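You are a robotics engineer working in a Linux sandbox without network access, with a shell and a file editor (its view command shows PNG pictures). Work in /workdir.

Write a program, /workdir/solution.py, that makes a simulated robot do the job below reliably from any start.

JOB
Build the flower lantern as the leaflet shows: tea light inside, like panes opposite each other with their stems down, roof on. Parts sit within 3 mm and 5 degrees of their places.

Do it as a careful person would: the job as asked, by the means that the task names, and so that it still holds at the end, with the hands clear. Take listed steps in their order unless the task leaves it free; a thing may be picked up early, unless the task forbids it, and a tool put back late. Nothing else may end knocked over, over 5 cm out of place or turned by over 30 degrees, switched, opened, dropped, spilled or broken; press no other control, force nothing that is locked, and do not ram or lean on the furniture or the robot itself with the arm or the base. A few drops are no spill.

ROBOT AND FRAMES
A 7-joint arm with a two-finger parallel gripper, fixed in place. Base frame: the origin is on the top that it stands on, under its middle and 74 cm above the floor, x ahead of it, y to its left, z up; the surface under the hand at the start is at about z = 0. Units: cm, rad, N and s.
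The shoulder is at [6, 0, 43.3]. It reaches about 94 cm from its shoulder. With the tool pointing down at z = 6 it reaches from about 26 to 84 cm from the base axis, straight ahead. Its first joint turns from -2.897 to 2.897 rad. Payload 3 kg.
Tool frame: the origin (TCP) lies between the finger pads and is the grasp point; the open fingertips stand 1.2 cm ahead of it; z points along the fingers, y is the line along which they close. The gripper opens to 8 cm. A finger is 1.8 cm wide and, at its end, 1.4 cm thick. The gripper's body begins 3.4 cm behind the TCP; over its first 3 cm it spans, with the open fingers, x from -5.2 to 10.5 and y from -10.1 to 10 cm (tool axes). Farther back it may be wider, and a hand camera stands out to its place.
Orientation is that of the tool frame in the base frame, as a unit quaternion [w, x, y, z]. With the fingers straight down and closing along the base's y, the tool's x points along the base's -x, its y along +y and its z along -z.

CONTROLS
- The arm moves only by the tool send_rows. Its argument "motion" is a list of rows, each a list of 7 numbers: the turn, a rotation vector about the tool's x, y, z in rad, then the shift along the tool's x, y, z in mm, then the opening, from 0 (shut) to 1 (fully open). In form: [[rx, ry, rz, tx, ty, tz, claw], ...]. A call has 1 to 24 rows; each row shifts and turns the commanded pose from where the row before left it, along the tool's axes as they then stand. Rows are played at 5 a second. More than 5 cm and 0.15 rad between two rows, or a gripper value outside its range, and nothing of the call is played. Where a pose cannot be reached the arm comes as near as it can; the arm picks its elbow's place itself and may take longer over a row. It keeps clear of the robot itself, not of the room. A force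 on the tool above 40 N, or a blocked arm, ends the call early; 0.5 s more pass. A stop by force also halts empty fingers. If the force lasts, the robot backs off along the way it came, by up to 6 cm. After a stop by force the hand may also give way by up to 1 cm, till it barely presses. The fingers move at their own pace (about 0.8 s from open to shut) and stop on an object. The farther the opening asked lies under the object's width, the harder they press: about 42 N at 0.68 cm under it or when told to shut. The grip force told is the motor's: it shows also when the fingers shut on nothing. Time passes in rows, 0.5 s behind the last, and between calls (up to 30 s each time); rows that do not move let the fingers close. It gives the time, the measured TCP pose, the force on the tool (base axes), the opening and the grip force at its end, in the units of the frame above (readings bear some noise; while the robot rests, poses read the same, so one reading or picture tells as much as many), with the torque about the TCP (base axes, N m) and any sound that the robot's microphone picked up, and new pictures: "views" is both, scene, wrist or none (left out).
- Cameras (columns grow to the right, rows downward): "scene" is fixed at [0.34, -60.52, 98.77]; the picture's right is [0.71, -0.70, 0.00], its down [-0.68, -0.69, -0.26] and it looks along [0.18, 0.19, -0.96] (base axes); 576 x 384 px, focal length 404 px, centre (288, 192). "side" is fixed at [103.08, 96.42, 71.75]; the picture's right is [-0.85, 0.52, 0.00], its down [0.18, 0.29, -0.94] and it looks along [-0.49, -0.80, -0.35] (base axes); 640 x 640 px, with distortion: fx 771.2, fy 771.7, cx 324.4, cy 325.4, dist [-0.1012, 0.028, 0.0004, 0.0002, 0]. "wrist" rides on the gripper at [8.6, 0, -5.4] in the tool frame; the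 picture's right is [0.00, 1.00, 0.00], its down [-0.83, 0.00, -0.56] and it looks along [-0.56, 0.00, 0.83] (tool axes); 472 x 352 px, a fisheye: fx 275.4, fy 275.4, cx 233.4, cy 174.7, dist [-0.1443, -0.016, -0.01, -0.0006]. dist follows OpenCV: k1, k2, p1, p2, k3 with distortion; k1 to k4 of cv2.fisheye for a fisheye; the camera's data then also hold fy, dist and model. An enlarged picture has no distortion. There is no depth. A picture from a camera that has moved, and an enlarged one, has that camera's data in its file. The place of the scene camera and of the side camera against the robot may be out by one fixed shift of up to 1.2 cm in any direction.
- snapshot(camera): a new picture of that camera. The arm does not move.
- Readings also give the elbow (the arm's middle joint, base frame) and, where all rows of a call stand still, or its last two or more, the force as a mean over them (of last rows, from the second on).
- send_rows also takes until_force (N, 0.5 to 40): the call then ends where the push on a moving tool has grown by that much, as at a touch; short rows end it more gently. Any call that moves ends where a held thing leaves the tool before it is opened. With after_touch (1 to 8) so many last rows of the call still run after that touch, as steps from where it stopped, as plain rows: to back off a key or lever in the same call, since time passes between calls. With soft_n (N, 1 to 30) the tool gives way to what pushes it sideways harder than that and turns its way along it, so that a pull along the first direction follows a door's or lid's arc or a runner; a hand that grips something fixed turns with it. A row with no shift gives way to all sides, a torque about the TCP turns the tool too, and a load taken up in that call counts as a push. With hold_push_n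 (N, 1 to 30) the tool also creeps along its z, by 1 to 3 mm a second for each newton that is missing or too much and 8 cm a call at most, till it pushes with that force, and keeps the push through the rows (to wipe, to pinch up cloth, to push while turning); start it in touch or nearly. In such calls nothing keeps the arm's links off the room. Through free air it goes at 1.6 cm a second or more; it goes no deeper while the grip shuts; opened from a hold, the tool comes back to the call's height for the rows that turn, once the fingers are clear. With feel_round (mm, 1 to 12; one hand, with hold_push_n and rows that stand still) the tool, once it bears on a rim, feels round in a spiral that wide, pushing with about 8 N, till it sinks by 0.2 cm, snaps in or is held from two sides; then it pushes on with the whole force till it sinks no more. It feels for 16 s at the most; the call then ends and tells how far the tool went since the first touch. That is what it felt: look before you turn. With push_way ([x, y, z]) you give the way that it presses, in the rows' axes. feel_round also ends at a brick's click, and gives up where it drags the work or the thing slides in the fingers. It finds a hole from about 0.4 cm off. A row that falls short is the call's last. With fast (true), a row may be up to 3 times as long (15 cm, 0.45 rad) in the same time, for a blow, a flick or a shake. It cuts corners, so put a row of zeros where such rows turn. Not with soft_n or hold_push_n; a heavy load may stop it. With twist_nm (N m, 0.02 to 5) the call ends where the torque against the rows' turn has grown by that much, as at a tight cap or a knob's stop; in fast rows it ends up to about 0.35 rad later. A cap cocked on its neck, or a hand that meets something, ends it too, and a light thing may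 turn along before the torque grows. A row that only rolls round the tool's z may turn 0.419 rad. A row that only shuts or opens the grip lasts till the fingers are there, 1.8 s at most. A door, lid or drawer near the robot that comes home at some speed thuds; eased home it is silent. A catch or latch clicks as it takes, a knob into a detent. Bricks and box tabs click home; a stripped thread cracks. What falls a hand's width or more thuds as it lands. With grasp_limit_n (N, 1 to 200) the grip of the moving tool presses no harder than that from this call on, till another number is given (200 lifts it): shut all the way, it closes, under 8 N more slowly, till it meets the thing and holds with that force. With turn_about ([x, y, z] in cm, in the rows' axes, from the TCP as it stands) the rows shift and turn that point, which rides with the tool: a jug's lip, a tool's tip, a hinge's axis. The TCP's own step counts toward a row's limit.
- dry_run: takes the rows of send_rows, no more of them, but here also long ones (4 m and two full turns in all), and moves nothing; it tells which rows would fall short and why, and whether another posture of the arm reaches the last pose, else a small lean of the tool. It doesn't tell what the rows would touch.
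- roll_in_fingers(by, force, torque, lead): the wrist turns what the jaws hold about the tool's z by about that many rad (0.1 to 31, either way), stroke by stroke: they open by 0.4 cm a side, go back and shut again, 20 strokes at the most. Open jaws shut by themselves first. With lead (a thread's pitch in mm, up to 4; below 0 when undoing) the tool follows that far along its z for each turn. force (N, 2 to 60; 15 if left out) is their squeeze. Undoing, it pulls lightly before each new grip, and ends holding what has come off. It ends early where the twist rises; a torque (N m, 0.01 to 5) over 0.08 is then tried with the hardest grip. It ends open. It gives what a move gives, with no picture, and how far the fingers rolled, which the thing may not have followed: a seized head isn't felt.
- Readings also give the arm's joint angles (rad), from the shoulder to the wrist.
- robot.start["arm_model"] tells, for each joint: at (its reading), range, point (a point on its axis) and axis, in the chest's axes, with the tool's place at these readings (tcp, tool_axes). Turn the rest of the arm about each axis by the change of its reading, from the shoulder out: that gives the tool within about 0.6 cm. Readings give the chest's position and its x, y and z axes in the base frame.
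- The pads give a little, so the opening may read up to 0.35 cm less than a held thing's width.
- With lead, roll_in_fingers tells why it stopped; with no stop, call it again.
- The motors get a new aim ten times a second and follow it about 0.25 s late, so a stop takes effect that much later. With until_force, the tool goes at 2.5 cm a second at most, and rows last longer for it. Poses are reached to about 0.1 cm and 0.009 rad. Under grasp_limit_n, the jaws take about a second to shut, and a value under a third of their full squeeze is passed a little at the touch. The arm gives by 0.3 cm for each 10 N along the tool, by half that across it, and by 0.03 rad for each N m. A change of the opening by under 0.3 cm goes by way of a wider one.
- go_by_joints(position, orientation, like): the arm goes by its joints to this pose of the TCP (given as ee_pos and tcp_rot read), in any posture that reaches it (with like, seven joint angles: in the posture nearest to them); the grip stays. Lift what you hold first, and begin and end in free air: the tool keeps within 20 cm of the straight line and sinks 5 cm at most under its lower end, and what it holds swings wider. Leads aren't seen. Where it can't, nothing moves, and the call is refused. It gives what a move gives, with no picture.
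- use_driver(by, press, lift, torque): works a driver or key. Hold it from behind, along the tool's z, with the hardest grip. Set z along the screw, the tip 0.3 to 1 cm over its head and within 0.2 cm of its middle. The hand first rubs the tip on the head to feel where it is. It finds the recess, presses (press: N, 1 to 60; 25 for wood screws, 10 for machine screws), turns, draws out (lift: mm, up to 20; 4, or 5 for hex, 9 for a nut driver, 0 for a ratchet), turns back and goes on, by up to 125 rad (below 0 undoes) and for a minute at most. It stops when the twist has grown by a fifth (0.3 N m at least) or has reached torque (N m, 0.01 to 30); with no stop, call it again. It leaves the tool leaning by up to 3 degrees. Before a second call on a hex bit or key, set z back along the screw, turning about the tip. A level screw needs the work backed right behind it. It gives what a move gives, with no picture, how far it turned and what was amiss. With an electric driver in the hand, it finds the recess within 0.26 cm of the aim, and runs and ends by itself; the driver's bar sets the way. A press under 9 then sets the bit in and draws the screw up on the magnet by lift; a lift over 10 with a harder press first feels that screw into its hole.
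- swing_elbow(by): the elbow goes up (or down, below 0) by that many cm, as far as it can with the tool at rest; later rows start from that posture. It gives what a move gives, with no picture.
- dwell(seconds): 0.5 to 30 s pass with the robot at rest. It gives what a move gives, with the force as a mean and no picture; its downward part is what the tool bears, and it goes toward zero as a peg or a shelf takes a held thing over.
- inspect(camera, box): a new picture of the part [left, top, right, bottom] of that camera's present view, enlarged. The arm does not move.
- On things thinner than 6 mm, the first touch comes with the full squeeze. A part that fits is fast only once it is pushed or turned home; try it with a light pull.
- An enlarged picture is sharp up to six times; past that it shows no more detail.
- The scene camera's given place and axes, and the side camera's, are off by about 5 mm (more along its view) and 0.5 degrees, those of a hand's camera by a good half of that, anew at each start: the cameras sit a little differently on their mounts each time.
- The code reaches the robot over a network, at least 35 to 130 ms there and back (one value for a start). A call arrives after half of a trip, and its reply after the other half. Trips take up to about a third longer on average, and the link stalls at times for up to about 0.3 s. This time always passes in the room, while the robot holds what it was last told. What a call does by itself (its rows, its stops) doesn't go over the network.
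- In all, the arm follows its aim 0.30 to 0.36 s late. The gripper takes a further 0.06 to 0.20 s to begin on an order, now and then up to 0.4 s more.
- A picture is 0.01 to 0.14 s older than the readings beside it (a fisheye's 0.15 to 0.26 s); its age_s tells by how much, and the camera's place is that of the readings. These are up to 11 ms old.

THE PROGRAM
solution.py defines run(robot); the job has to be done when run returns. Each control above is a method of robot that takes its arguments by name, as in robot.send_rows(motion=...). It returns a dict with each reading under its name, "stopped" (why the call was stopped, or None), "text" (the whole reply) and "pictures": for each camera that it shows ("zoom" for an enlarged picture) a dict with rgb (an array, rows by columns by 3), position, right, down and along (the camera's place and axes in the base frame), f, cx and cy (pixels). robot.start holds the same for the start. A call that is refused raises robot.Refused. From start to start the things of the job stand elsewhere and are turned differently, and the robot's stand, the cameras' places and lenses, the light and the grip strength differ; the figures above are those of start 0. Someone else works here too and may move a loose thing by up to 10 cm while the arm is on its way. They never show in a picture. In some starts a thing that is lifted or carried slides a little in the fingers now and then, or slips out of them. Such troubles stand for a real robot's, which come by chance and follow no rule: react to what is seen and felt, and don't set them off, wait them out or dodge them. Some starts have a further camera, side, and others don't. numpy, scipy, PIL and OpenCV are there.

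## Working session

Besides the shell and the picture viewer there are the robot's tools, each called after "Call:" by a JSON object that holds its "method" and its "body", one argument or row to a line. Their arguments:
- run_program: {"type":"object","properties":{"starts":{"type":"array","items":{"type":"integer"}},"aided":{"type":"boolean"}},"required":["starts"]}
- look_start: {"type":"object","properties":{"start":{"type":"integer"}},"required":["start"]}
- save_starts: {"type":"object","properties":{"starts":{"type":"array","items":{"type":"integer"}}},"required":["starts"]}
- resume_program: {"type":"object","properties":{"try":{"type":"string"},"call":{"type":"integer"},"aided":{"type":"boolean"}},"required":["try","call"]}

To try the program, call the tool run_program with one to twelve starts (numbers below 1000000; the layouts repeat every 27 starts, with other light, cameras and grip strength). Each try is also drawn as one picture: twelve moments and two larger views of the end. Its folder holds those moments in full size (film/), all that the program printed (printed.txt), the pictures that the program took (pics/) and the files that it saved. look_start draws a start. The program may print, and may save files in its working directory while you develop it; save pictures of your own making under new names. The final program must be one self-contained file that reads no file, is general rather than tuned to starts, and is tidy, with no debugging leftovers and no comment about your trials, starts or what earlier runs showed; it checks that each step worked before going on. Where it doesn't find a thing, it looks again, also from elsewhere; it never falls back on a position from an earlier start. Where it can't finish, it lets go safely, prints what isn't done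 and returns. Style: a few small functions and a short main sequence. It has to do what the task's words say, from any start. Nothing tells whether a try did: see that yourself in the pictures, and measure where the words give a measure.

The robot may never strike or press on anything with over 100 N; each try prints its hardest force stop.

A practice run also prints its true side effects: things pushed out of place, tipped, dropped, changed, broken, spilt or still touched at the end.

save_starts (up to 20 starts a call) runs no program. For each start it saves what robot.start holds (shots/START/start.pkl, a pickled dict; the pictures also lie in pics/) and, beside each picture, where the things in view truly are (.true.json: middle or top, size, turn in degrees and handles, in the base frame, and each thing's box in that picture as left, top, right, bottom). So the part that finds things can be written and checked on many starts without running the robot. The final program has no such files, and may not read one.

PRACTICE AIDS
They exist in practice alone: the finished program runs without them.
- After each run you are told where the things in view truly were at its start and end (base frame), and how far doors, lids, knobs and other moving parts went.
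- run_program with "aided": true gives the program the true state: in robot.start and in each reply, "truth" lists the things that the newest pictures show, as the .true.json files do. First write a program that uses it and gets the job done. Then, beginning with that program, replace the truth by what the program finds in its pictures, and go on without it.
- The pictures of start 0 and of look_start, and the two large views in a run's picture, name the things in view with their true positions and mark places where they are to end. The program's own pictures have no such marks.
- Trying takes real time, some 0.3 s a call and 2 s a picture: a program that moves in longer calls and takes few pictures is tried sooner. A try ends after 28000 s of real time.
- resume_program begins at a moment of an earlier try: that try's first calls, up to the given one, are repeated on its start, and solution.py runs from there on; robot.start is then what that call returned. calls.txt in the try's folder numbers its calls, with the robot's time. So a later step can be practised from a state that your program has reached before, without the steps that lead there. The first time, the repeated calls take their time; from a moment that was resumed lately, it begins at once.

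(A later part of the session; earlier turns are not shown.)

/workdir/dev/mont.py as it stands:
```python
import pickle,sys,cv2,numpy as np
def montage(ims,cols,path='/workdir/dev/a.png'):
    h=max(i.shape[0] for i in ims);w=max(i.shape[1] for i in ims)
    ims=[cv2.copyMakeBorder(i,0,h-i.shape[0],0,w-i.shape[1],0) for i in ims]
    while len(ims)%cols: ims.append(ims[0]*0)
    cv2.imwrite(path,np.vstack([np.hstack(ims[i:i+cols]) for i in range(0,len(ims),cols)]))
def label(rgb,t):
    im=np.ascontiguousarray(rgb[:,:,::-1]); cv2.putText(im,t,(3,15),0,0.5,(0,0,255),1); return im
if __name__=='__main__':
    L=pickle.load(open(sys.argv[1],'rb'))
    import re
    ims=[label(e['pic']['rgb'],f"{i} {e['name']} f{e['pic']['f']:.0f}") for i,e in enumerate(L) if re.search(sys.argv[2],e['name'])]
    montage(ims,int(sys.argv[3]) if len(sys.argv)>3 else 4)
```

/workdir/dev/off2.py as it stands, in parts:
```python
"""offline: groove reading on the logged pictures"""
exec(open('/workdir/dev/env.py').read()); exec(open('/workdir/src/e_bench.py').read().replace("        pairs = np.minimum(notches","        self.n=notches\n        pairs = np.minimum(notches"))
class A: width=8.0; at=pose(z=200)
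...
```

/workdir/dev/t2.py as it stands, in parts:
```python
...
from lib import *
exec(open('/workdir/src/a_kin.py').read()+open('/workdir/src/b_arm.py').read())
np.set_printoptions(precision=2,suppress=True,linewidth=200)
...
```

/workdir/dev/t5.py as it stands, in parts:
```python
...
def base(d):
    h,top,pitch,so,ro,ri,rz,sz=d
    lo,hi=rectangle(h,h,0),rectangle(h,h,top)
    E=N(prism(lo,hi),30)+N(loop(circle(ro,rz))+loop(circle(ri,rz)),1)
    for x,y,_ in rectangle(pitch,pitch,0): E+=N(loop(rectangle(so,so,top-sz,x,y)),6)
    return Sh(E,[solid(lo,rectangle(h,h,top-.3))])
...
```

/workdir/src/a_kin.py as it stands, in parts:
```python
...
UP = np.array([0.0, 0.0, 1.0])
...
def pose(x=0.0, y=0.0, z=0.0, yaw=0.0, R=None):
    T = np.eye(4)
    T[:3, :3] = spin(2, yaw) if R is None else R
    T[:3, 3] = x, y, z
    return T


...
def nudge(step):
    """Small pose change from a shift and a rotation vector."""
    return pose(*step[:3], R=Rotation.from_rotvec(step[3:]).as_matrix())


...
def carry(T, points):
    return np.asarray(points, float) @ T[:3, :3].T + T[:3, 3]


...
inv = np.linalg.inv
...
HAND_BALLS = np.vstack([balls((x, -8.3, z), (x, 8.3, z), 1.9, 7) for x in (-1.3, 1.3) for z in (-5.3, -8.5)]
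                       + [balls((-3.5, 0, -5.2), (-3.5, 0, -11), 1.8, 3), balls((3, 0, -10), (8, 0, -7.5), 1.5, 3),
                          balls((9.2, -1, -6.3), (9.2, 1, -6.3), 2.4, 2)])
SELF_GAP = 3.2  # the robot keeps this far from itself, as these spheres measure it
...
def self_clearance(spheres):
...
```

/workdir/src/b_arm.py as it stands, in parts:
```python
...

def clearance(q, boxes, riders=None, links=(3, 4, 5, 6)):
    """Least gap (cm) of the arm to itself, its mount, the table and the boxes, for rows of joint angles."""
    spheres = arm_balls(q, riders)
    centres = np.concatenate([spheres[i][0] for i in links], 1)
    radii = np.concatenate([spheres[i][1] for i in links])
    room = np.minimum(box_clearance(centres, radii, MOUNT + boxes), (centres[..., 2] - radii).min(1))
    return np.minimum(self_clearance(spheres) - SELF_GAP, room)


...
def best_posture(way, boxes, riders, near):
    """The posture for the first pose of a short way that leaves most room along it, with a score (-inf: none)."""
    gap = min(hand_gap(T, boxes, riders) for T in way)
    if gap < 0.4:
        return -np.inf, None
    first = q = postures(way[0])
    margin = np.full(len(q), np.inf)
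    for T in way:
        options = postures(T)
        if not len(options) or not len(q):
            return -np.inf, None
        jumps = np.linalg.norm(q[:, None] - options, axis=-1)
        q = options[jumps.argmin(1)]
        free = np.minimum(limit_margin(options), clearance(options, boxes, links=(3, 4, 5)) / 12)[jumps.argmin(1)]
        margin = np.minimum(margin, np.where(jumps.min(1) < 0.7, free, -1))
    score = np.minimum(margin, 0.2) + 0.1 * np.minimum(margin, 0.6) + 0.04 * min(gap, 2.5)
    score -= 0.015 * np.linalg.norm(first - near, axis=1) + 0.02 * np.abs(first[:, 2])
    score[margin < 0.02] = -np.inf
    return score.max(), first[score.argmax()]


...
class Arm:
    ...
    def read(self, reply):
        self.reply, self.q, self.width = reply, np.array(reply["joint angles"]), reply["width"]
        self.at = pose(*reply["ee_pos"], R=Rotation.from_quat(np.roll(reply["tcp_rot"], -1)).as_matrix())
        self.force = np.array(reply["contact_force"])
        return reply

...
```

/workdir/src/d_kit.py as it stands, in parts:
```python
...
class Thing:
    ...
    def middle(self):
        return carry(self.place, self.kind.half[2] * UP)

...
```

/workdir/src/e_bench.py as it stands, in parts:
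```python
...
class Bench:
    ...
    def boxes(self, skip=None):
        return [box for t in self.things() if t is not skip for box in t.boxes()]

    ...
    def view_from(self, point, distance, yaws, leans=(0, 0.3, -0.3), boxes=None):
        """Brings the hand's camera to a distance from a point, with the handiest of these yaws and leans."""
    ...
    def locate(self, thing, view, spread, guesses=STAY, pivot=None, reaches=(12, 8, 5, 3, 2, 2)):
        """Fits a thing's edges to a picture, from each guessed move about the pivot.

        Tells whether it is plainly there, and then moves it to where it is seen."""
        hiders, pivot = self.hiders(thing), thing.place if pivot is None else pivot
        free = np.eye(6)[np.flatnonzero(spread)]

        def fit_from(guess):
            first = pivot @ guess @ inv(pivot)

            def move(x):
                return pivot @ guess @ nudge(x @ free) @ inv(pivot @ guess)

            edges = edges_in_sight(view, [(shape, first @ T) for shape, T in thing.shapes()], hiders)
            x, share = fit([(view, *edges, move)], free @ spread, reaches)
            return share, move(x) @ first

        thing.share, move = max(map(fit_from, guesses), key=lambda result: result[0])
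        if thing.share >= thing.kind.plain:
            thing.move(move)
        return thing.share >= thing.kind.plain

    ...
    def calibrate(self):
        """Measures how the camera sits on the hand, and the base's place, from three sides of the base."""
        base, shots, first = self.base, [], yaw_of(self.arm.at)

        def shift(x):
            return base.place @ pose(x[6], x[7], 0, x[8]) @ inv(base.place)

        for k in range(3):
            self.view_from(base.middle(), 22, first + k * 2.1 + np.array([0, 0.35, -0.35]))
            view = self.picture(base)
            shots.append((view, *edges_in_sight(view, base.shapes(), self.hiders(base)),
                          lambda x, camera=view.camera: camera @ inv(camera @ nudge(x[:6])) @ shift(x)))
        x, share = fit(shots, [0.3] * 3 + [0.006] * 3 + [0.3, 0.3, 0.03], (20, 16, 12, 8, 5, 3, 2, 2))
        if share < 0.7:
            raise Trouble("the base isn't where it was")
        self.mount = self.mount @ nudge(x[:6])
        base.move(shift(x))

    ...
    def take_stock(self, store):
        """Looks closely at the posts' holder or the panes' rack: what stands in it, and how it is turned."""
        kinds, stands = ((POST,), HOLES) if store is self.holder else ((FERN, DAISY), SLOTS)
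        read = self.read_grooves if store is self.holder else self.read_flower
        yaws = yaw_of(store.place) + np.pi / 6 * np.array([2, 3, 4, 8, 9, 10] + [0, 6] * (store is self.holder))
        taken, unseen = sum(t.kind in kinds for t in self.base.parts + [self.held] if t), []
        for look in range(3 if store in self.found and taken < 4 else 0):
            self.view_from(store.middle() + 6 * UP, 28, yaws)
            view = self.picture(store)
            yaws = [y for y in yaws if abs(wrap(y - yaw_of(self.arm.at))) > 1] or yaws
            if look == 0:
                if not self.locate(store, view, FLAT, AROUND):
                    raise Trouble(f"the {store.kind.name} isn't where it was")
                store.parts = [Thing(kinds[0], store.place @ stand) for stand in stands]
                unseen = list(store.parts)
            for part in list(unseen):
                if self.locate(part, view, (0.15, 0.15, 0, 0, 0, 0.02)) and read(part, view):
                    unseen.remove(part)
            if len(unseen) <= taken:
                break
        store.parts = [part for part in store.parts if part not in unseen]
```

```bash
cd /workdir; cat src/f_job.py; cat dev/hooks.py dev/spy.py
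```

```text
# ---------------------------------------------------------------- building

RISE = 4.4  # the hand pauses this far over a grip
SLIDES = [pose(0, 0, -drop) for drop in (0, 0.5, 1.0, 1.5, 2.0, -0.5)]


class Builder(Bench):
    """Picks parts up and sets them in their seats."""

    def __init__(self, robot):
        super().__init__(robot)
        self.calibrated, self.whim, self.origin = False, 0.0, None

    def plan_seat(self, in_hand, targets, near, skip=None):
        """The handiest of the (seat, pose) targets for a part held so: score, seat, pose and the posture above it."""
        boxes, plans = self.boxes(skip), [(-np.inf, None, None, None)]
        for lift, cost in ((3.2, 0), (1.6, 0.1)):
            for seat, T in targets:
                way = [moved(self.base.place @ T, z=h) @ inv(in_hand) for h in (seat.depth + lift, seat.depth / 2, 0)]
                score, q = best_posture(way, boxes, np.zeros((0, 4)), near)
                plans.append((score - cost, seat, T, q))
            if max(p[0] for p in plans) > 0.15:
                break
        return max(plans, key=lambda p: p[0])

    def plan_grip(self, part, targets):
        """The best grip with which the part can be both taken and set in, and the posture above it."""
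        boxes, fingers, picks = self.boxes(part), finger_balls(part.kind.width + 1.7), []
        for grip, cost in part.kind.grips:
            score, q = best_posture([moved(part.place @ grip, z=RISE), part.place @ grip], boxes, fingers, self.arm.q)
            picks.append((score - cost + self.arm.rng.normal(0, self.whim), grip, q))
        plans = []
        for score, grip, q in sorted(picks, key=lambda p: -p[0]):
            if score == -np.inf or sum(p[0] > -np.inf for p in plans) >= 5:
                break
            plans.append((score + self.plan_seat(inv(grip), targets, q, part)[0], grip, q))
        score, grip, q = max(plans, key=lambda p: p[0], default=(-np.inf, None, None))
        if score == -np.inf:
            raise Trouble(f"the {part.kind.name} can't be gripped so that it can be set in")
        return grip, q

    def see_held(self):
        """Checks that the part is still in the fingers, and measures how it sits there."""
        part, arm = self.held, self.arm
        if arm.width < part.kind.width / 2:
            raise Trouble(f"the {part.kind.name} has slipped out")
        part.place = arm.at @ self.in_hand
        view, spread = self.picture(part), (0.15, 0.05, 0.3, 0.01, 0.03, 0.02)
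        slides = [inv(arm.at) @ slide @ arm.at for slide in SLIDES]
        if not self.locate(part, view, spread, slides, arm.at):
            swings = [nudge([0, 0, 0, 0, turn, 0]) @ slide for turn in np.arange(-0.4, 0.41, 0.08) for slide in slides]
            self.locate(part, view, spread, swings, arm.at)
        self.in_hand = inv(arm.at) @ part.place

    def pick(self, part, targets):
        arm, kind = self.arm, part.kind
        grip, q = self.plan_grip(part, targets)
        arm.grip(kind.width + 1.7)
        arm.travel(q, self.boxes(), self.riders())
        arm.line(moved(part.place @ grip, z=RISE))
        view = self.picture(part)
        guesses = STAY + [self.search(part, view, CLOSE_BY, part.place)] * (part in self.found)
        if not self.locate(part, view, (0.2, 0.2, 0, 0.003, 0.003, 0.03), guesses):
            raise Trouble(f"the {kind.name} isn't where it was")
        arm.line(moved(part.place @ grip, z=RISE - 0.7))
        if not arm.line(part.place @ grip, step=0.5, until_force=7):
            raise Trouble(f"the fingers don't get round the {kind.name}")
        if not kind.width * 0.6 < arm.grip(0) < kind.width + 0.3:
            arm.grip(kind.width + 1.7)
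            raise Trouble(f"the fingers missed the {kind.name}")
        self.take_away(part)
        self.held, self.in_hand, self.origin = part, inv(arm.at) @ part.place, part.place
        arm.line(moved(arm.aim, z=RISE), step=0.7)
        self.see_held()
        short = self.origin[2, 3] + RISE - part.place[2, 3]
        if short > 0.7:
            arm.line(moved(arm.aim, z=min(short, 2.5)), step=0.7)

    def lower(self, T, depth):
        """Lowers the held part by feel into a seat that is so deep; tells whether it went home."""
        arm = self.arm

        def off():
            return (arm.at @ self.in_hand - T)[:3, 3]

        free = arm.line(moved(T, z=depth + 0.6) @ inv(self.in_hand), step=0.5, until_force=4)
        for _ in range(3):
            if free and np.linalg.norm(off()[:2]) > 0.04:
                free = arm.line(moved(arm.aim, *(-0.8 * off()[:2]), -0.1), until_force=4)
        free = free and arm.line(moved(arm.aim, z=depth - 0.6 - off()[2]), step=0.1, until_force=4, rest=2)
        if free and off()[2] > 1.2:
            free = arm.line(moved(arm.aim, z=0.7 - off()[2]), step=0.5, until_force=8, rest=2)
        free = free and arm.line(moved(arm.aim, z=-1.2 - off()[2]), step=0.1, until_force=5, rest=2)
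        return not free and off()[2] < 0.25 + 0.04 * depth and arm.width > self.held.kind.width / 2

    def let_go(self):
        part, self.held = self.held, None
        part.place = self.arm.at @ self.in_hand
        self.arm.grip(part.kind.width + 1.2)
        self.arm.line(moved(self.arm.aim, z=RISE + 0.6), step=1)

    def put(self, targets):
        """Sets the held part into one of the targets, looking anew and searching round it at each try."""
        arm, part, planned = self.arm, self.held, None
        for tries in range(20):
            while planned is None or np.linalg.norm(turn_of(inv(planned) @ self.in_hand)) > 0.08:
                planned = self.in_hand
                score, seat, T, q = self.plan_seat(planned, targets, arm.q)
                if score == -np.inf:
                    raise Trouble(f"the {part.kind.name}'s seat can't be reached")
                arm.travel(q, self.boxes(), self.riders())
                arm.rest()
                self.see_held()
            if not self.locate(self.base, self.picture(self.base), (0.1, 0.1, 0, 0, 0, 0.01), reaches=(8, 5, 3, 2)):
                raise Trouble("the base isn't where it was")
            reach, turn = 0.06 * np.sqrt(max(tries - 1, 0)), 2.4 * tries
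            if self.lower(moved(self.base.place @ T, reach * np.cos(turn), reach * np.sin(turn)), seat.depth):
                self.let_go()
                return self.seated(part.kind, [(seat, T)])
            arm.line(moved(arm.aim, z=max(1, seat.depth + 1.4 + T[2, 3] - (arm.at @ self.in_hand)[2, 3])), step=0.7)
            self.see_held()
        raise Trouble(f"the {part.kind.name} doesn't go in")

    def seated(self, kind, targets):
        """The seat among the targets in which a new picture shows such a part at home, if any."""
        parts = {seat: Thing(kind, self.base.place @ T) for seat, T in targets}
        view = self.picture(*parts.values())
        for seat, part in parts.items():
            home = part.place
            if self.locate(part, view, LOOSE, [pose(z=h) for h in np.arange(0, min(seat.depth, 3) + 0.1, 0.5)]):
                miss = inv(home) @ part.place
                if np.linalg.norm(miss[:2, 3]) < 0.25 and miss[2, 3] < 0.35 and np.linalg.norm(miss[:2, 2]) < 0.06:
                    self.base.parts.append(Thing(kind, home))
                    return seat

    def regroup(self):
        """After a trouble: backs off, notes whether the part is still held, and looks at everything again."""
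        arm = self.arm
        arm.rest()
        if self.held and arm.width < self.held.kind.width / 2:
            if self.held.kind.spots:
                self.missing.append(Thing(self.held.kind))
            self.held = None
        if arm.at[2, 3] < 38:
            arm.line(moved(arm.aim, z=RISE if self.found else 38 - arm.at[2, 3]), step=1.5)
        self.survey()
        if not self.calibrated:
            self.calibrate()
            self.calibrated = True
        self.take_stock(self.holder)
        self.take_stock(self.rack)

    def install(self, kind, seats):
        """Brings a part of this kind into one of the seats, starting over after a trouble; gives that seat."""
        targets = [(seat, T) for seat in seats for T in seat.poses]
        for attempt in range(6):
            self.whim = 0.04 * attempt
            try:
                if attempt or not self.calibrated:
                    self.regroup()
                if not self.held:
                    if not self.loose(kind):
                        raise Trouble(f"no {kind.name} is to be seen")
                    self.pick(max(self.loose(kind), key=lambda t: np.linalg.norm(t.middle() - SHOULDER)), targets)
                seat = self.put(targets)
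                if seat:
                    return seat
                raise Trouble(f"the {kind.name} isn't seen in its seat")
            except Trouble as trouble:
                print("Trouble:", trouble)
        raise Trouble(f"the {kind.name} isn't in its place")

    def leave(self):
        """Sets down what is still held where it came from, and takes the hand clear."""
        if self.held and self.arm.width > self.held.kind.width / 2:
            seat = Seat([inv(self.base.place) @ self.origin], 2.2)
            try:
                self.put([(seat, seat.poses[0])])
            except Trouble:
                if self.held:
                    self.arm.line(moved(self.arm.aim, z=-self.arm.at[2, 3]), step=0.3, until_force=4)
                    self.let_go()
        self.arm.line(moved(self.arm.aim, z=5))


def run(robot):
    builder, sockets = Builder(robot), list(SOCKETS)
    steps = [(LIGHT, [RING])] + [(POST, sockets)] * 4
    steps += [(FERN, [GROOVES[0]]), (FERN, [GROOVES[2]]), (DAISY, [GROOVES[1]]), (DAISY, [GROOVES[3]]), (ROOF, [TOP])]
    try:
        while steps:
            kind, seats = steps[0]
            seats.remove(builder.install(kind, seats))
            steps.pop(0)
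        print("The lantern is built.")
    except Trouble as trouble:
        print(f"Not finished, as {trouble}. Still to set in:", ", ".join(kind.name for kind, _ in steps))
    builder.leave()

import builtins
_F=open('log.txt','w'); _EV=[]
def print(*a,**k):
    builtins.print(*a,file=_F,flush=True)
    if a and str(a[0]).startswith(('Trouble','Not fin','The lantern','Traceback')): _EV.append(' '.join(map(str,a))[-300:])
_NAMES={'base':'base','tea light':'light','post':'grooved','fern pane':'n pane','daisy pane':'y pane','roof':'roof','leaflet':'leaflet','post holder':'post holder','pane rack':'pane holder'}
import sys
def _err(self,thing):
    key=_NAMES.get(thing.kind.name,thing.kind.name[-4:]); key=' pane' if thing.kind in (FERN,DAISY) else key
    T=[t for t in (LOG[-1]['truth'] or LOG[-2]['truth'] or [] if len(LOG)>1 else []) if key in t['name'] and (key!=' pane' or 'holder' not in t['name'])]
    if not T: return ''
    t=min(T,key=lambda t:np.linalg.norm(thing.middle()-t['centre']))
    return f"ERR {(thing.middle()-t['centre']).round(2)} yaw {np.degrees(wrap(yaw_of(thing.place)-np.radians(t['yaw']),2*np.pi/thing.kind.turns)):.1f} tilt {t['tilt']}"
_locate=Bench.locate
def locate(self,thing,view,*a,**k):
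    before=thing.place; ok=_locate(self,thing,view,*a,**k); D=inv(before)@thing.place
    print('LOC',sys._getframe(1).f_code.co_name,thing.kind.name,'ok' if ok else 'NO','%.2f'%thing.share,'pic',[i for i,e in enumerate(LOG) if e['pic'] is view.picture],'f%.0f'%view.f,thing.middle().round(1),'d',D[:3,3].round(2),turn_of(D).round(3),_err(self,thing))
    if LOG: LOG[-1].setdefault('fits',[]).append((thing.kind.name,before,thing.place,view.camera,self.arm.at))
    return ok
import sys
Bench.locate=locate
def _wrap(cls,name,fmt):
    f=getattr(cls,name)
    def g(self,*a,**k):
        r=f(self,*a,**k); print(name.upper(),fmt(self,r,*a)); return r
    setattr(cls,name,g)
_wrap(Builder,'lower',lambda s,r,T,d:f"{r} {s.held.kind.name} {show(inv(T)@s.arm.at@s.in_hand)}")
_wrap(Builder,'plan_grip',lambda s,r,p,t:f"{p.kind.name} h {r[0][2,3]:.1f} lean {np.arcsin(r[0][2,0]):.2f} q {r[1].round(2)}")
_wrap(Bench,'read_flower',lambda s,r,p,v:f"{r} {p.kind.name} {p.middle().round(1)}")
_wrap(Bench,'calibrate',lambda s,r:f"{s.mount[:3,3]} {_err(s,s.base)}")
_wrap(Bench,'survey',lambda s,r:f"missing {[t.kind.name for t in s.missing]}")
_wrap(Bench,'colour_match',lambda s,r,t,v:f'{t.kind.name} {r:.2f} {t.share:.2f} {_err(s,t)}')
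_wrap(Bench,'read_grooves',lambda s,r,t,v:f'{r} {_err(s,t)}')
_run=run
def run(robot):
    try: _run(Spy(robot))
    except Exception: print(traceback.format_exc())
    finally: pickle.dump(LOG,open('log.pkl','wb'))
    builtins.print('\n'.join(_EV))



import pickle, time, traceback
np.set_printoptions(precision=3,suppress=True,linewidth=200)
LOG=[]
class Spy:
    def __init__(s,r): s.r=r; s.start=r.start; s.Refused=r.Refused; s.n=0; s.truth=r.start.get('truth'); s.last=r.start; s.fix()
    def fix(s):
        if 'wrist' not in s.start.get('pictures',{}):
            a=s.r.snapshot(camera='wrist'); b=s.r.snapshot(camera='scene'); s.start=dict(s.start); s.start['pictures']={**a['pictures'],**b['pictures']}; s.start['truth']=b.get('truth')
    def __getattr__(s,name):
        f=getattr(s.r,name)
        def call(**kw):
            s.n+=1
            try: r=f(**kw)
            except s.Refused as e:
                print('  ',s.n,name,'REFUSED',e,np.round(kw.get('position',0),1),'from',np.round(s.last['joint angles'],2),'to',np.round(kw.get('like',0),2)); raise
            if r.get('truth'): s.truth=r['truth']
            for c,p in r.get('pictures',{}).items():
                LOG.append(dict(n=s.n,name=c,pic=p,ee=s.last['ee_pos'],rot=s.last['tcp_rot'],truth=r.get('truth'),kw=kw,width=s.last['width']))
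            if name=='dry_run' and 'fall short' in r['text']: print('  ',s.n,'dry',r['text'][:150])
            if 'ee_pos' in r:
                s.last=r
                extra={k:v for k,v in r.items() if k not in ('text','truth','pictures','time_s','ee_pos','tcp_rot','contact_force','wrist_torque','width','grip_force','joint angles','elbow','chest position','chest axes','stopped') and 'allow' not in k and 'stopped in' not in k}
                F=extra.pop('mean force',r['contact_force'])
                print('  ',s.n,name[:4],r['time_s'],r['ee_pos'],'F',np.round(F,1),'T',r['wrist_torque'],'w',r['width'],r['grip_force'],*(('q',np.array(r['joint angles']).round(2),'dq %.2f'%np.abs(np.array(kw['like'])-r['joint angles']).max()) if 'like' in kw else ()),(r['stopped'] or '')[:60],extra or '')
            return r
        return call
def tpose(t): return pose(*t['centre'][:2],t['foot_top_z'][0],np.radians(t['yaw']))
def show(T): return f"{T[:3,3].round(2)} yaw {np.degrees(yaw_of(T)):.1f} up {T[:2,2].round(3)}"
```

View /workdir/start0/pics/000_side.png

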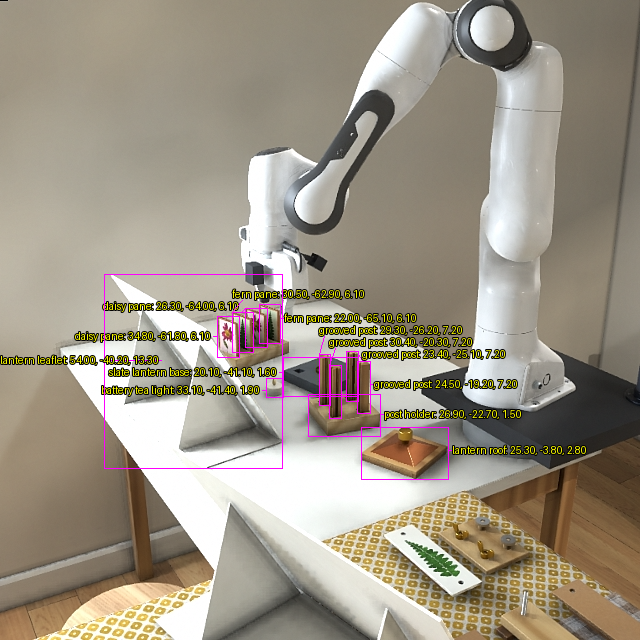

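```bash
cd /workdir; cat dev/env.py dev/sum.py dev/inhand.py dev/pic.py; ls runs/015_start20; grep -v '^  ' runs/015_start20/log.txt | grep -n 'seated\|Trouble\|Not fin' | cut -c1-220 | head -30
```

```text
import sys,pickle,json,glob; sys.path.insert(0,'/workdir/dev')
for _f in ('a_kin','b_arm','c_see','d_kit'): exec(open(f'/workdir/src/{_f}.py').read())
from lib import start,truth
from mont import montage,label
np.set_printoptions(precision=2,suppress=True,linewidth=200)
def tpose(t): return pose(*t['centre'][:2],t['foot_top_z'][0],np.radians(t['yaw']))
import sys,re,collections,numpy as np
good=collections.defaultdict(list); bad=collections.defaultdict(list); errs=collections.defaultdict(list)
for d in sys.argv[1:]:
    for l in open(d+'/log.txt'):
        m=re.match(r'LOC (\S+) (.*?) (ok|NO) (\S+) pic \[(\d*)\] f(\d+).*?ERR \[(.*?)\] yaw (\S+)',l)
        if not m: continue
        who,kind,ok,sh,pic,f,e,yaw=m.groups(); e=np.array(e.split(),float); sh=float(sh); kind=kind.replace('fern ','').replace('daisy ','')
        key=(who+('W' if f=='275' and who=='confirm' else ''),kind); lim=1.0 if who=='confirm' else 0.3
        right=np.linalg.norm(e)<(0.45 if who=="see_held" and kind=="pane" else lim) and (abs(float(yaw))<5 or who=="take_stock")
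        (good if right else bad)[key].append(sh)
        if ok=='ok': errs[key].append(np.linalg.norm(e))
        if ok=='ok' and not right and key[0]!='confirmW': print('FALSE+',d[5:],who,kind,sh,'pic',pic,e,yaw)
        if ok=='NO' and right: print('miss',d[5:],who,kind,sh,'pic',pic,'f',f)
for k in sorted(set(good)|set(bad)):
    g,b=np.sort(good[k]),np.sort(bad[k])
    print(*k,'good',len(g),g[:3],np.median(g) if len(g) else '','| bad',len(b),b[::-1][:3],'| maxerr %.2f'%max(errs[k] or [0]))
import sys,pickle
exec(open('/workdir/src/a_kin.py').read())
np.set_printoptions(precision=2,suppress=True,linewidth=200)
for f in sys.argv[1:]:
    L=pickle.load(open(f+'/log.pkl','rb')); prev=None
    for i,e in enumerate(L):
        if not e['truth']: continue
        E=pose(*e['ee'],R=Rotation.from_quat(np.roll(e['rot'],-1)).as_matrix())
        c=[t for t in e['truth'] if any(k in t['name'] for k in ('light','grooved','n pane','y pane','roof'))]
        if not c: continue
        top=lambda t:np.r_[t['centre'][:2],t['foot_top_z'][1]]
        t=min(c,key=lambda t:np.linalg.norm(top(t)-e['ee']))
        w={'light':3.7,'grooved':1.8,'pane':.38,'roof':2.5}
        if not any(k in t['name'] and abs(v-e['width'])<.2 for k,v in w.items()): prev=None; continue
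        p=carry(inv(E),t['centre'])
        if prev is not None and np.linalg.norm(p-prev)>0.16: print(f[-12:],i,e['n'],t['name'],'in hand',prev,'->',p,'tilt',t['tilt'],'ee',e['ee'])
        prev=p
"""python3 dev/pic.py out.png run:pic[:nofit] ... : logged pictures with the last fitted outlines"""
exec(open('/workdir/dev/env.py').read())
K={k.name:k for k in (BASE,HOLDER,RACK,LEAFLET,LIGHT,POST,FERN,DAISY,ROOF)}
ims=[];cache={}
for a in sys.argv[2:]:
    r,i,*o=a.split(':'); d=glob.glob(f'/workdir/runs/{r}')[0]
    L=cache.setdefault(d,None) or pickle.load(open(d+'/log.pkl','rb')); cache[d]=L; e=L[int(i)]
    im=np.ascontiguousarray(e['pic']['rgb']).copy()
    if not o:
        for name,before,after,cam,at in e.get('fits',[]):
            v=View(e['pic'],cam); P,_=edges_in_sight(v,[(K[name].shape,after)],[])
            for u in v.project(P)[::2]: cv2.circle(im,tuple(int(x) for x in u),1,(255,0,0),-1)
    s=480/max(im.shape[:2]); im=cv2.resize(im,None,fx=s,fy=s,interpolation=cv2.INTER_AREA); c=np.zeros((480,480,3),np.uint8); c[:im.shape[0],:im.shape[1]]=im
    cv2.putText(c,a,(4,474),0,0.5,(255,255,0),1); ims.append(c)
n=min(3,len(ims)); ims+=[ims[0]*0]*(-len(ims)%n)
cv2.imwrite(sys.argv[1],np.vstack([np.hstack(ims[i:i+n]) for i in range(0,len(ims),n)])[...,::-1])
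calls.txt
film
film.png
log.pkl
log.txt
pics
printed.txt
solution.py
125:Trouble: the tea light isn't where it was
162:Trouble: the arm was stopped on its way
198:Trouble: the arm was stopped on its way
239:LOC seated tea light ok 0.80 pic [56] f419 [ 42.8 -22.2   4.6] d [-0.04 -0.06  0.06] [ 0.001 -0.004  0.   ] ERR [-0.04  0.04  0.06] yaw -0.7 tilt 0
242:Trouble: the post has slipped out
280:LOC seated post ok 0.92 pic [69] f556 [ 46.5 -26.8   7.1] d [-0.03 -0.02  0.  ] [ 0.003 -0.005  0.002] ERR [ 0.11 -0.05  0.  ] yaw 0.1 tilt 0
287:LOC seated post ok 0.89 pic [74] f561 [ 39.  -17.5   7. ] d [ 0.02  0.01 -0.09] [ 0.001 -0.004 -0.011] ERR [ 0.02  0.07 -0.09] yaw -0.9 tilt 0
294:LOC seated post ok 0.87 pic [79] f562 [ 47.4 -18.4   7.1] d [-0.03 -0.01 -0.05] [0.001 0.005 0.013] ERR [-0.03  0.06 -0.05] yaw 0.7 tilt 0
307:LOC seated post ok 0.97 pic [88] f636 [ 38.1 -25.9   7.1] d [ 0.06 -0.04  0.  ] [-0.002 -0.003  0.003] ERR [-0.02 -0.    0.  ] yaw -0.2 tilt 0
314:LOC seated fern pane ok 0.96 pic [93] f499 [ 42.4 -26.4   7.7] d [ 0.04  0.01 -0.11] [-0.001  0.019  0.001] ERR [ 0.08  0.03 -0.16] yaw -0.1 tilt 0
321:LOC seated fern pane ok 0.98 pic [98] f526 [ 43.3 -18.    7.7] d [ 0.01 -0.   -0.15] [-0.002  0.019  0.003] ERR [ 0.1  -0.01 -0.21] yaw -0.1 tilt 0
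328:LOC seated daisy pane ok 0.70 pic [103] f503 [ 46.9 -22.6   8.3] d [-0.02 -0.03  0.42] [ 0.003 -0.013  0.008] ERR [0.05 0.12 0.37] yaw 0.3 tilt 0
329:Trouble: the daisy pane isn't seen in its seat
419:Trouble: the daisy pane doesn't go in
507:Trouble: the daisy pane doesn't go in
595:Trouble: the daisy pane doesn't go in
683:Trouble: the daisy pane doesn't go in
771:Trouble: the daisy pane doesn't go in
772:Not finished, as the daisy pane isn't in its place. Still to set in: daisy pane, daisy pane, roof
776:LOC seated daisy pane ok 0.57 pic [353] f474 [ 58.  -20.4   8.1] d [-0.01 -0.01  2.01] [ 0.003 -0.002  0.004] ERR [-0.03 -0.21  1.96] yaw -0.0 tilt 3
```

```bash
cd /workdir; grep -h 'LOC see_held tea light' runs/01[345]_*/log.txt | sed 's/LOC see_held tea light//' | cut -c1-140 | head -70
```

```text
 ok 0.62 pic [23] f745 [ 27.7 -27.6   6.3] d [0.02 0.   0.06] [-0.002 -0.005 -0.   ] ERR [0.02 0.01 0.03] yaw -1.8 tilt 0
 ok 0.64 pic [24] f737 [  9.8 -28.1   8.3] d [ 0.03 -0.01  0.01] [-0.004 -0.009 -0.   ] ERR [0.03 0.04 0.05] yaw 1.7 tilt 0
 ok 0.45 pic [26] f724 [47.4  8.7  6.4] d [-0.03 -0.04  0.03] [0.003 0.005 0.001] ERR [ 0.06  0.03 -0.02] yaw 1.6 tilt 1
 ok 0.69 pic [27] f722 [32.7 12.7  8.2] d [-0.   -0.02 -0.02] [0.001 0.001 0.   ] ERR [ 0.01  0.01 -0.03] yaw 1.1 tilt 1
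 ok 0.49 pic [51] f732 [ 21.  -80.7   6.5] d [ 0.02 -0.04  0.02] [-0.011 -0.008 -0.   ] ERR [ 0.04 -0.03  0.06] yaw 1.3 tilt 0
 ok 0.67 pic [52] f730 [ 23.5 -44.1   8.2] d [-0.01  0.02  0.01] [0.01  0.009 0.001] ERR [0.03 0.06 0.01] yaw 1.3 tilt 1
 NO 0.31 pic [18] f702 [ 61.4 -34.1   6.3] d [ 0.  0. -0.] [0. 0. 0.] ERR [-0.    0.06 -0.02] yaw 2.2 tilt 0
 NO 0.31 pic [18] f702 [ 61.4 -34.1   6.3] d [ 0.  0. -0.] [0. 0. 0.] ERR [-0.    0.06 -0.02] yaw 2.2 tilt 0
 ok 0.50 pic [19] f702 [ 43.8 -15.2   8.2] d [-0.04  0.03  0.03] [0.004 0.002 0.   ] ERR [-0.04  0.02  0.  ] yaw 2.0 tilt 0
 ok 0.57 pic [13] f734 [ 52.  -28.3   6.3] d [ 0.01 -0.03  0.07] [-0.008 -0.015  0.   ] ERR [0.01 0.01 0.04] yaw -1.7 tilt 0
 ok 0.68 pic [14] f730 [ 40.6 -16.1   8.2] d [ 0.02 -0.02 -0.03] [0.004 0.012 0.   ] ERR [-0.01  0.    0.08] yaw -1.1 tilt 1
 ok 0.90 pic [25] f747 [ 83.4 -34.5   6.4] d [0.02 0.01 0.08] [ 0.    -0.001  0.   ] ERR [-0.03  0.08  0.06] yaw 1.0 tilt 0
 ok 0.93 pic [26] f747 [ 42.6 -29.7   8.2] d [ 0.   -0.    0.06] [ 0.  0. -0.] ERR [-0.02  0.04  0.14] yaw 0.9 tilt 0
 ok 0.79 pic [25] f223 [ 59.7 -14.3   6.3] d [-0.02  0.01  0.05] [0.008 0.007 0.   ] ERR [0.02 0.   0.  ] yaw 1.5 tilt 0
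 ok 0.94 pic [26] f222 [42.8 -5.6  8.3] d [-0.04  0.04  0.04] [0.004 0.004 0.   ] ERR [ 0.02 -0.04  0.06] yaw 1.2 tilt 1
 ok 0.70 pic [16] f211 [ 12.9 -54.9   6.4] d [-0.07 -0.01  0.14] [-0.002  0.007  0.   ] ERR [-0.02 -0.05  0.19] yaw -1.9 tilt 0
 ok 0.86 pic [17] f206 [ 28.7 -40.2   8.1] d [ 0.02  0.02 -0.08] [ 0.002 -0.006 -0.   ] ERR [-0.05  0.06  0.03] yaw -1.9 tilt 1
 ok 0.89 pic [21] f248 [ 52.5 -19.1   6.3] d [-0.01 -0.04  0.12] [ 0.001  0.    -0.   ] ERR [-0.   -0.05  0.09] yaw -0.7 tilt 0
 ok 0.85 pic [22] f244 [ 36.5 -26.2   8.2] d [-0.01  0.03 -0.03] [ 0.004  0.    -0.   ] ERR [-0.06  0.01  0.06] yaw -0.6 tilt 1
 ok 0.81 pic [24] f244 [ 36.6 -26.3   6.5] d [-0.01  0.03 -0.03] [ 0.004 -0.    -0.   ] ERR [-0.01  0.04  0.06] yaw -0.5 tilt 0
 ok 0.86 pic [25] f227 [ 80.2 -26.9   6.5] d [-0.06 -0.    0.09] [ 0.001 -0.    -0.   ] ERR [ 0.08 -0.03  0.13] yaw -2.0 tilt 0
 ok 0.84 pic [26] f224 [ 43.7 -14.8   8.2] d [-0.03 -0.01 -0.  ] [ 0.001 -0.    -0.   ] ERR [-0.02  0.02  0.08] yaw 1.7 tilt 0
 NO 0.38 pic [17] f236 [ 42.  -16.2   6.4] d [0. 0. 0.] [-0.  0. -0.] ERR [-0.02  0.04 -0.01] yaw -0.5 tilt 0
 NO 0.39 pic [17] f236 [ 42.  -16.2   6.4] d [0. 0. 0.] [-0.  0. -0.] ERR [-0.02  0.04 -0.01] yaw -0.5 tilt 0
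 ok 0.50 pic [18] f236 [ 41.7 -29.3   8.2] d [-0.01  0.01  0.03] [-0. -0. -0.] ERR [-0.07  0.06  0.02] yaw -0.5 tilt 0
 ok 0.86 pic [29] f230 [ 2.4 63.1  6.4] d [-0.02 -0.01  0.04] [-0.003  0.004  0.   ] ERR [-0.   -0.02 -0.02] yaw 0.6 tilt 0
 ok 0.77 pic [30] f230 [34.4 39.1  8.2] d [0.02 0.02 0.03] [-0.003  0.005  0.   ] ERR [ 0.01 -0.02  0.02] yaw 1.0 tilt 1
 ok 0.80 pic [53] f262 [87.5 -6.4  6.4] d [-0.03  0.    0.08] [-0.001  0.005  0.   ] ERR [0.06 0.05 0.08] yaw -0.5 tilt 0
 ok 0.89 pic [54] f260 [ 42.8 -22.3   8.3] d [-0.04 -0.    0.02] [-0.     0.005 -0.   ] ERR [0.04 0.08 0.08] yaw -0.5 tilt 0
 ok 0.76 pic [24] f217 [77.  15.5  6.3] d [-0.02 -0.    0.02] [0.002 0.004 0.   ] ERR [-0.01 -0.04  0.08] yaw 2.0 tilt 0
 ok 0.81 pic [25] f217 [ 47.2 -11.8   8.2] d [ 0.   -0.    0.01] [0.003 0.007 0.   ] ERR [-0.03  0.04  0.02] yaw 2.0 tilt 0
 ok 0.46 pic [17] f220 [ 68.3 -29.9   6.4] d [-0.04  0.07 -0.05] [-0.002 -0.001 -0.   ] ERR [-0.1  -0.02 -0.11] yaw 1.8 tilt 1
 ok 0.46 pic [18] f224 [ 46.3 -20.6   8.2] d [-0.    0.01 -0.  ] [-0. -0. -0.] ERR [-0.08  0.08 -0.07] yaw 2.0 tilt 0
 ok 0.46 pic [20] f224 [ 46.2 -20.6   6.3] d [-0.04  0.08 -0.1 ] [-0. -0. -0.] ERR [-0.12  0.1  -0.11] yaw 2.0 tilt 0
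 ok 0.54 pic [22] f230 [ 46.4 -20.7   6.4] d [-0.    0.03  0.03] [ 0.002  0.001 -0.   ] ERR [-0.17  0.13 -0.18] yaw 2.0 tilt 0
 ok 0.53 pic [24] f230 [ 46.3 -20.7   6.3] d [ 0.    0.02 -0.  ] [ 0.003  0.001 -0.   ] ERR [-0.21  0.15 -0.18] yaw 1.9 tilt 0
 ok 0.57 pic [26] f230 [ 46.4 -20.6   6.3] d [ 0.    0.01 -0.  ] [ 0.002  0.001 -0.   ] ERR [-0.2   0.18 -0.16] yaw 1.8 tilt 0
 ok 0.59 pic [28] f230 [ 46.3 -20.8   6.4] d [ 0.  0. -0.] [ 0.001  0.001 -0.   ] ERR [-0.19  0.14 -0.1 ] yaw 1.9 tilt 0
 ok 0.54 pic [30] f230 [ 46.3 -20.6   6.3] d [-0.03  0.07 -0.09] [-0.002 -0.001 -0.   ] ERR [-0.16  0.26 -0.2 ] yaw 1.9 tilt 0
 ok 0.83 pic [20] f231 [67.9 -2.2  6.3] d [0.01 0.03 0.03] [ 0.009 -0.001  0.   ] ERR [-0.07  0.01  0.07] yaw -1.5 tilt 0
 ok 0.83 pic [21] f231 [51.9 -5.9  8.2] d [ 0.    0.07 -0.06] [ 0.006 -0.    -0.   ] ERR [-0.02  0.03 -0.04] yaw -2.1 tilt 0
 ok 0.90 pic [19] f242 [50.6 -7.8  6.4] d [-0.    0.03  0.06] [ 0.007  0.    -0.   ] ERR [-0.04  0.03  0.07] yaw 1.0 tilt 0
 ok 0.87 pic [20] f242 [ 44.1 -21.    8.2] d [ 0.01 -0.05  0.05] [-0.01  -0.001  0.   ] ERR [ 0.03 -0.    0.13] yaw 0.6 tilt 1
 ok 0.65 pic [23] f225 [ 33.7 -15.5   6.3] d [-0.    0.01  0.06] [ 0.004  0.004 -0.   ] ERR [-0.04  0.02  0.01] yaw 1.3 tilt 0
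 ok 0.76 pic [24] f220 [ 44.6 -35.6   8.2] d [ 0.02  0.   -0.01] [ 0.004  0.006 -0.   ] ERR [0.   0.07 0.02] yaw 0.8 tilt 0
```

```bash
cd /workdir; python3 dev/sum.py runs/014_* runs/015_* | grep -v '^FALSE\|^miss' | cut -c1-170
```

```text
confirm base good 43 [0.46 0.54 0.54] 0.86 | bad 1 [0.79] | maxerr 38.98
confirm leaflet good 15 [0.68 0.69 0.69] 0.74 | bad 3 [0.65 0.51 0.45] | maxerr 1.58
confirm pane rack good 22 [0.56 0.6  0.6 ] 0.8 | bad 1 [0.39] | maxerr 0.50
confirm post holder good 28 [0.53 0.55 0.58] 0.77 | bad 1 [0.32] | maxerr 0.56
confirm roof good 43 [0.47 0.54 0.56] 0.77 | bad 1 [0.98] | maxerr 1.12
confirm tea light good 28 [0.59 0.63 0.72] 0.82 | bad 5 [0.85 0.8  0.72] | maxerr 1.05
confirmW base good 34 [0.72 0.72 0.77] 0.95 | bad 18 [0.61 0.49 0.46] | maxerr 38.93
confirmW leaflet good 12 [0.58 0.59 0.61] 0.72 | bad 17 [0.56 0.52 0.47] | maxerr 1.70
confirmW pane rack good 22 [0.73 0.73 0.73] 0.78 | bad 5 [0.59 0.54 0.52] | maxerr 90.27
confirmW post holder good 28 [0.6  0.65 0.65] 0.755 | bad 13 [0.59 0.52 0.46] | maxerr 57.71
confirmW roof good 44 [0.76 0.76 0.76] 0.89 | bad 96 [0.98 0.63 0.61] | maxerr 68.89
confirmW tea light good 29 [0.72 0.73 0.74] 0.82 | bad 33 [0.88 0.84 0.84] | maxerr 111.12
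pick pane good 72 [0.62 0.62 0.63] 0.75 | bad 0 [] | maxerr 0.24
pick post good 73 [0.63 0.67 0.67] 0.82 | bad 0 [] | maxerr 0.19
pick roof good 19 [0.57 0.58 0.59] 0.76 | bad 1 [0.47] | maxerr 0.22
pick tea light good 18 [0.48 0.48 0.52] 0.765 | bad 8 [0.33 0.31 0.28] | maxerr 0.16
put base good 301 [0.62 0.69 0.73] 0.88 | bad 0 [] | maxerr 0.14
seated pane good 70 [0.68 0.68 0.7 ] 0.92 | bad 2 [0.7  0.57] | maxerr 1.97
seated post good 72 [0.64 0.66 0.66] 0.88 | bad 0 [] | maxerr 0.17
seated roof good 17 [0.74 0.76 0.77] 0.82 | bad 0 [] | maxerr 0.19
seated tea light good 18 [0.53 0.68 0.72] 0.795 | bad 0 [] | maxerr 0.28
see_held pane good 253 [0.4  0.4  0.45] 0.84 | bad 0 [] | maxerr 0.42
see_held post good 156 [0.47 0.47 0.51] 0.91 | bad 2 [0.76 0.6 ] | maxerr 0.49
see_held roof good 35 [0.68 0.7  0.74] 0.84 | bad 0 [] | maxerr 0.23
see_held tea light good 42 [0.31 0.31 0.38] 0.73 | bad 3 [0.57 0.54 0.53] | maxerr 0.36
take_stock pane good 117 [0.52 0.53 0.63] 0.8 | bad 57 [0.38 0.36 0.27] | maxerr 0.18
take_stock pane rack good 34 [0.65 0.67 0.68] 0.78 | bad 0 [] | maxerr 0.11
take_stock post good 127 [0.45 0.45 0.45] 0.81 | bad 0 [] | maxerr 0.17
take_stock post holder good 30 [0.61 0.68 0.69] 0.795 | bad 0 [] | maxerr 0.11
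```

```bash
cd /workdir; cp -r src src_v15; python3 - <<'EOF'
import re
def sub(f,a,b,n=1):
    s=open(f).read(); assert s.count(a)>=1,(f,a); open(f,'w').write(s.replace(a,b) if n==0 else s.replace(a,b,n))
# wall
sub('src/b_arm.py','''def clearance(q,''','''ROOM = 92.0  # farther than this from the arm's foot there may be a wall


def outreach(centres, radii):
    return (np.hypot(centres[..., 0], centres[..., 1]) + radii).max(-1)


def clearance(q,''')
sub('src/b_arm.py','''    return np.minimum(self_clearance(spheres) - SELF_GAP, room)''','''    return np.min([self_clearance(spheres) - SELF_GAP, room, ROOM - outreach(centres, radii)], 0)''')
sub('src/b_arm.py','''    score[margin < 0.02] = -np.inf''','''    score -= 0.04 * max(outreach(carry(way[0], HAND_BALLS[:, :3]), HAND_BALLS[:, 3]) + 6 - ROOM, 0)
    score[margin < 0.02] = -np.inf''')
# locate gives the share
sub('src/e_bench.py','''        Tells whether it is plainly there, and then moves it to where it is seen."""''','''        The first guess is favoured. If the thing is plainly there, moves it to where it is seen and gives the share
        of its edges that show, else 0."""''')
sub('src/e_bench.py','''        thing.share, move = max(map(fit_from, guesses), key=lambda result: result[0])
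        if thing.share >= thing.kind.plain:
            thing.move(move)
        return thing.share >= thing.kind.plain''','''        fits = [fit_from(guess) for guess in guesses]
        share, move = max(fits, key=lambda f: f[0] + 0.06 * (f is fits[0] and f[0] >= thing.kind.plain))
        thing.share = share  # DEV
        if share < thing.kind.plain:
            return 0.0
        thing.move(move)
        return share''')
sub('src/e_bench.py','''FLAT = ''','''LOW = (pose(z=7), (200, 200, 7))  # and that in which small ones may
FLAT = ''')
sub('src/e_bench.py','''self.view_from(base.middle(), 22, first + k * 2.1 + np.array([0, 0.35, -0.35]))''','''self.view_from(base.middle(), 26, first + k * 2.1 + np.array([0, 0.35, -0.35]), boxes=self.boxes() + [LOW])''')
sub('src/e_bench.py','''self.view_from(store.middle() + 6 * UP, 28, yaws)''','''self.view_from(store.middle() + 6 * UP, 28, yaws, boxes=self.boxes() + [LOW])''')
# held fit
sub('src/f_job.py','''        if not self.locate(part, view, spread, slides, arm.at):
            swings = [nudge([0, 0, 0, 0, turn, 0]) @ slide for turn in np.arange(-0.4, 0.41, 0.08) for slide in slides]
            self.locate(part, view, spread, swings, arm.at)
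        self.in_hand = inv(arm.at) @ part.place''','''        swings = [nudge([0, 0, 0, 0, turn, 0]) @ slide for turn in np.arange(-0.4, 0.41, 0.08) for slide in slides]
        expected = part.place
        share = self.locate(part, view, spread, slides, arm.at) or self.locate(part, view, spread, swings, arm.at)
        if share > 0.62 or np.linalg.norm((part.place - expected)[:3, 3]) > 0.3:  # a faint fit only tells of a slide
            self.in_hand = inv(arm.at) @ part.place
        part.place = arm.at @ self.in_hand''')
EOF
python3 dev/pic.py pics/a1.png 015_start20:103 015_start20:98 015_start20:56 015_start20:55 015_start20:69 015_start20:353
```

```text
(no output)
```

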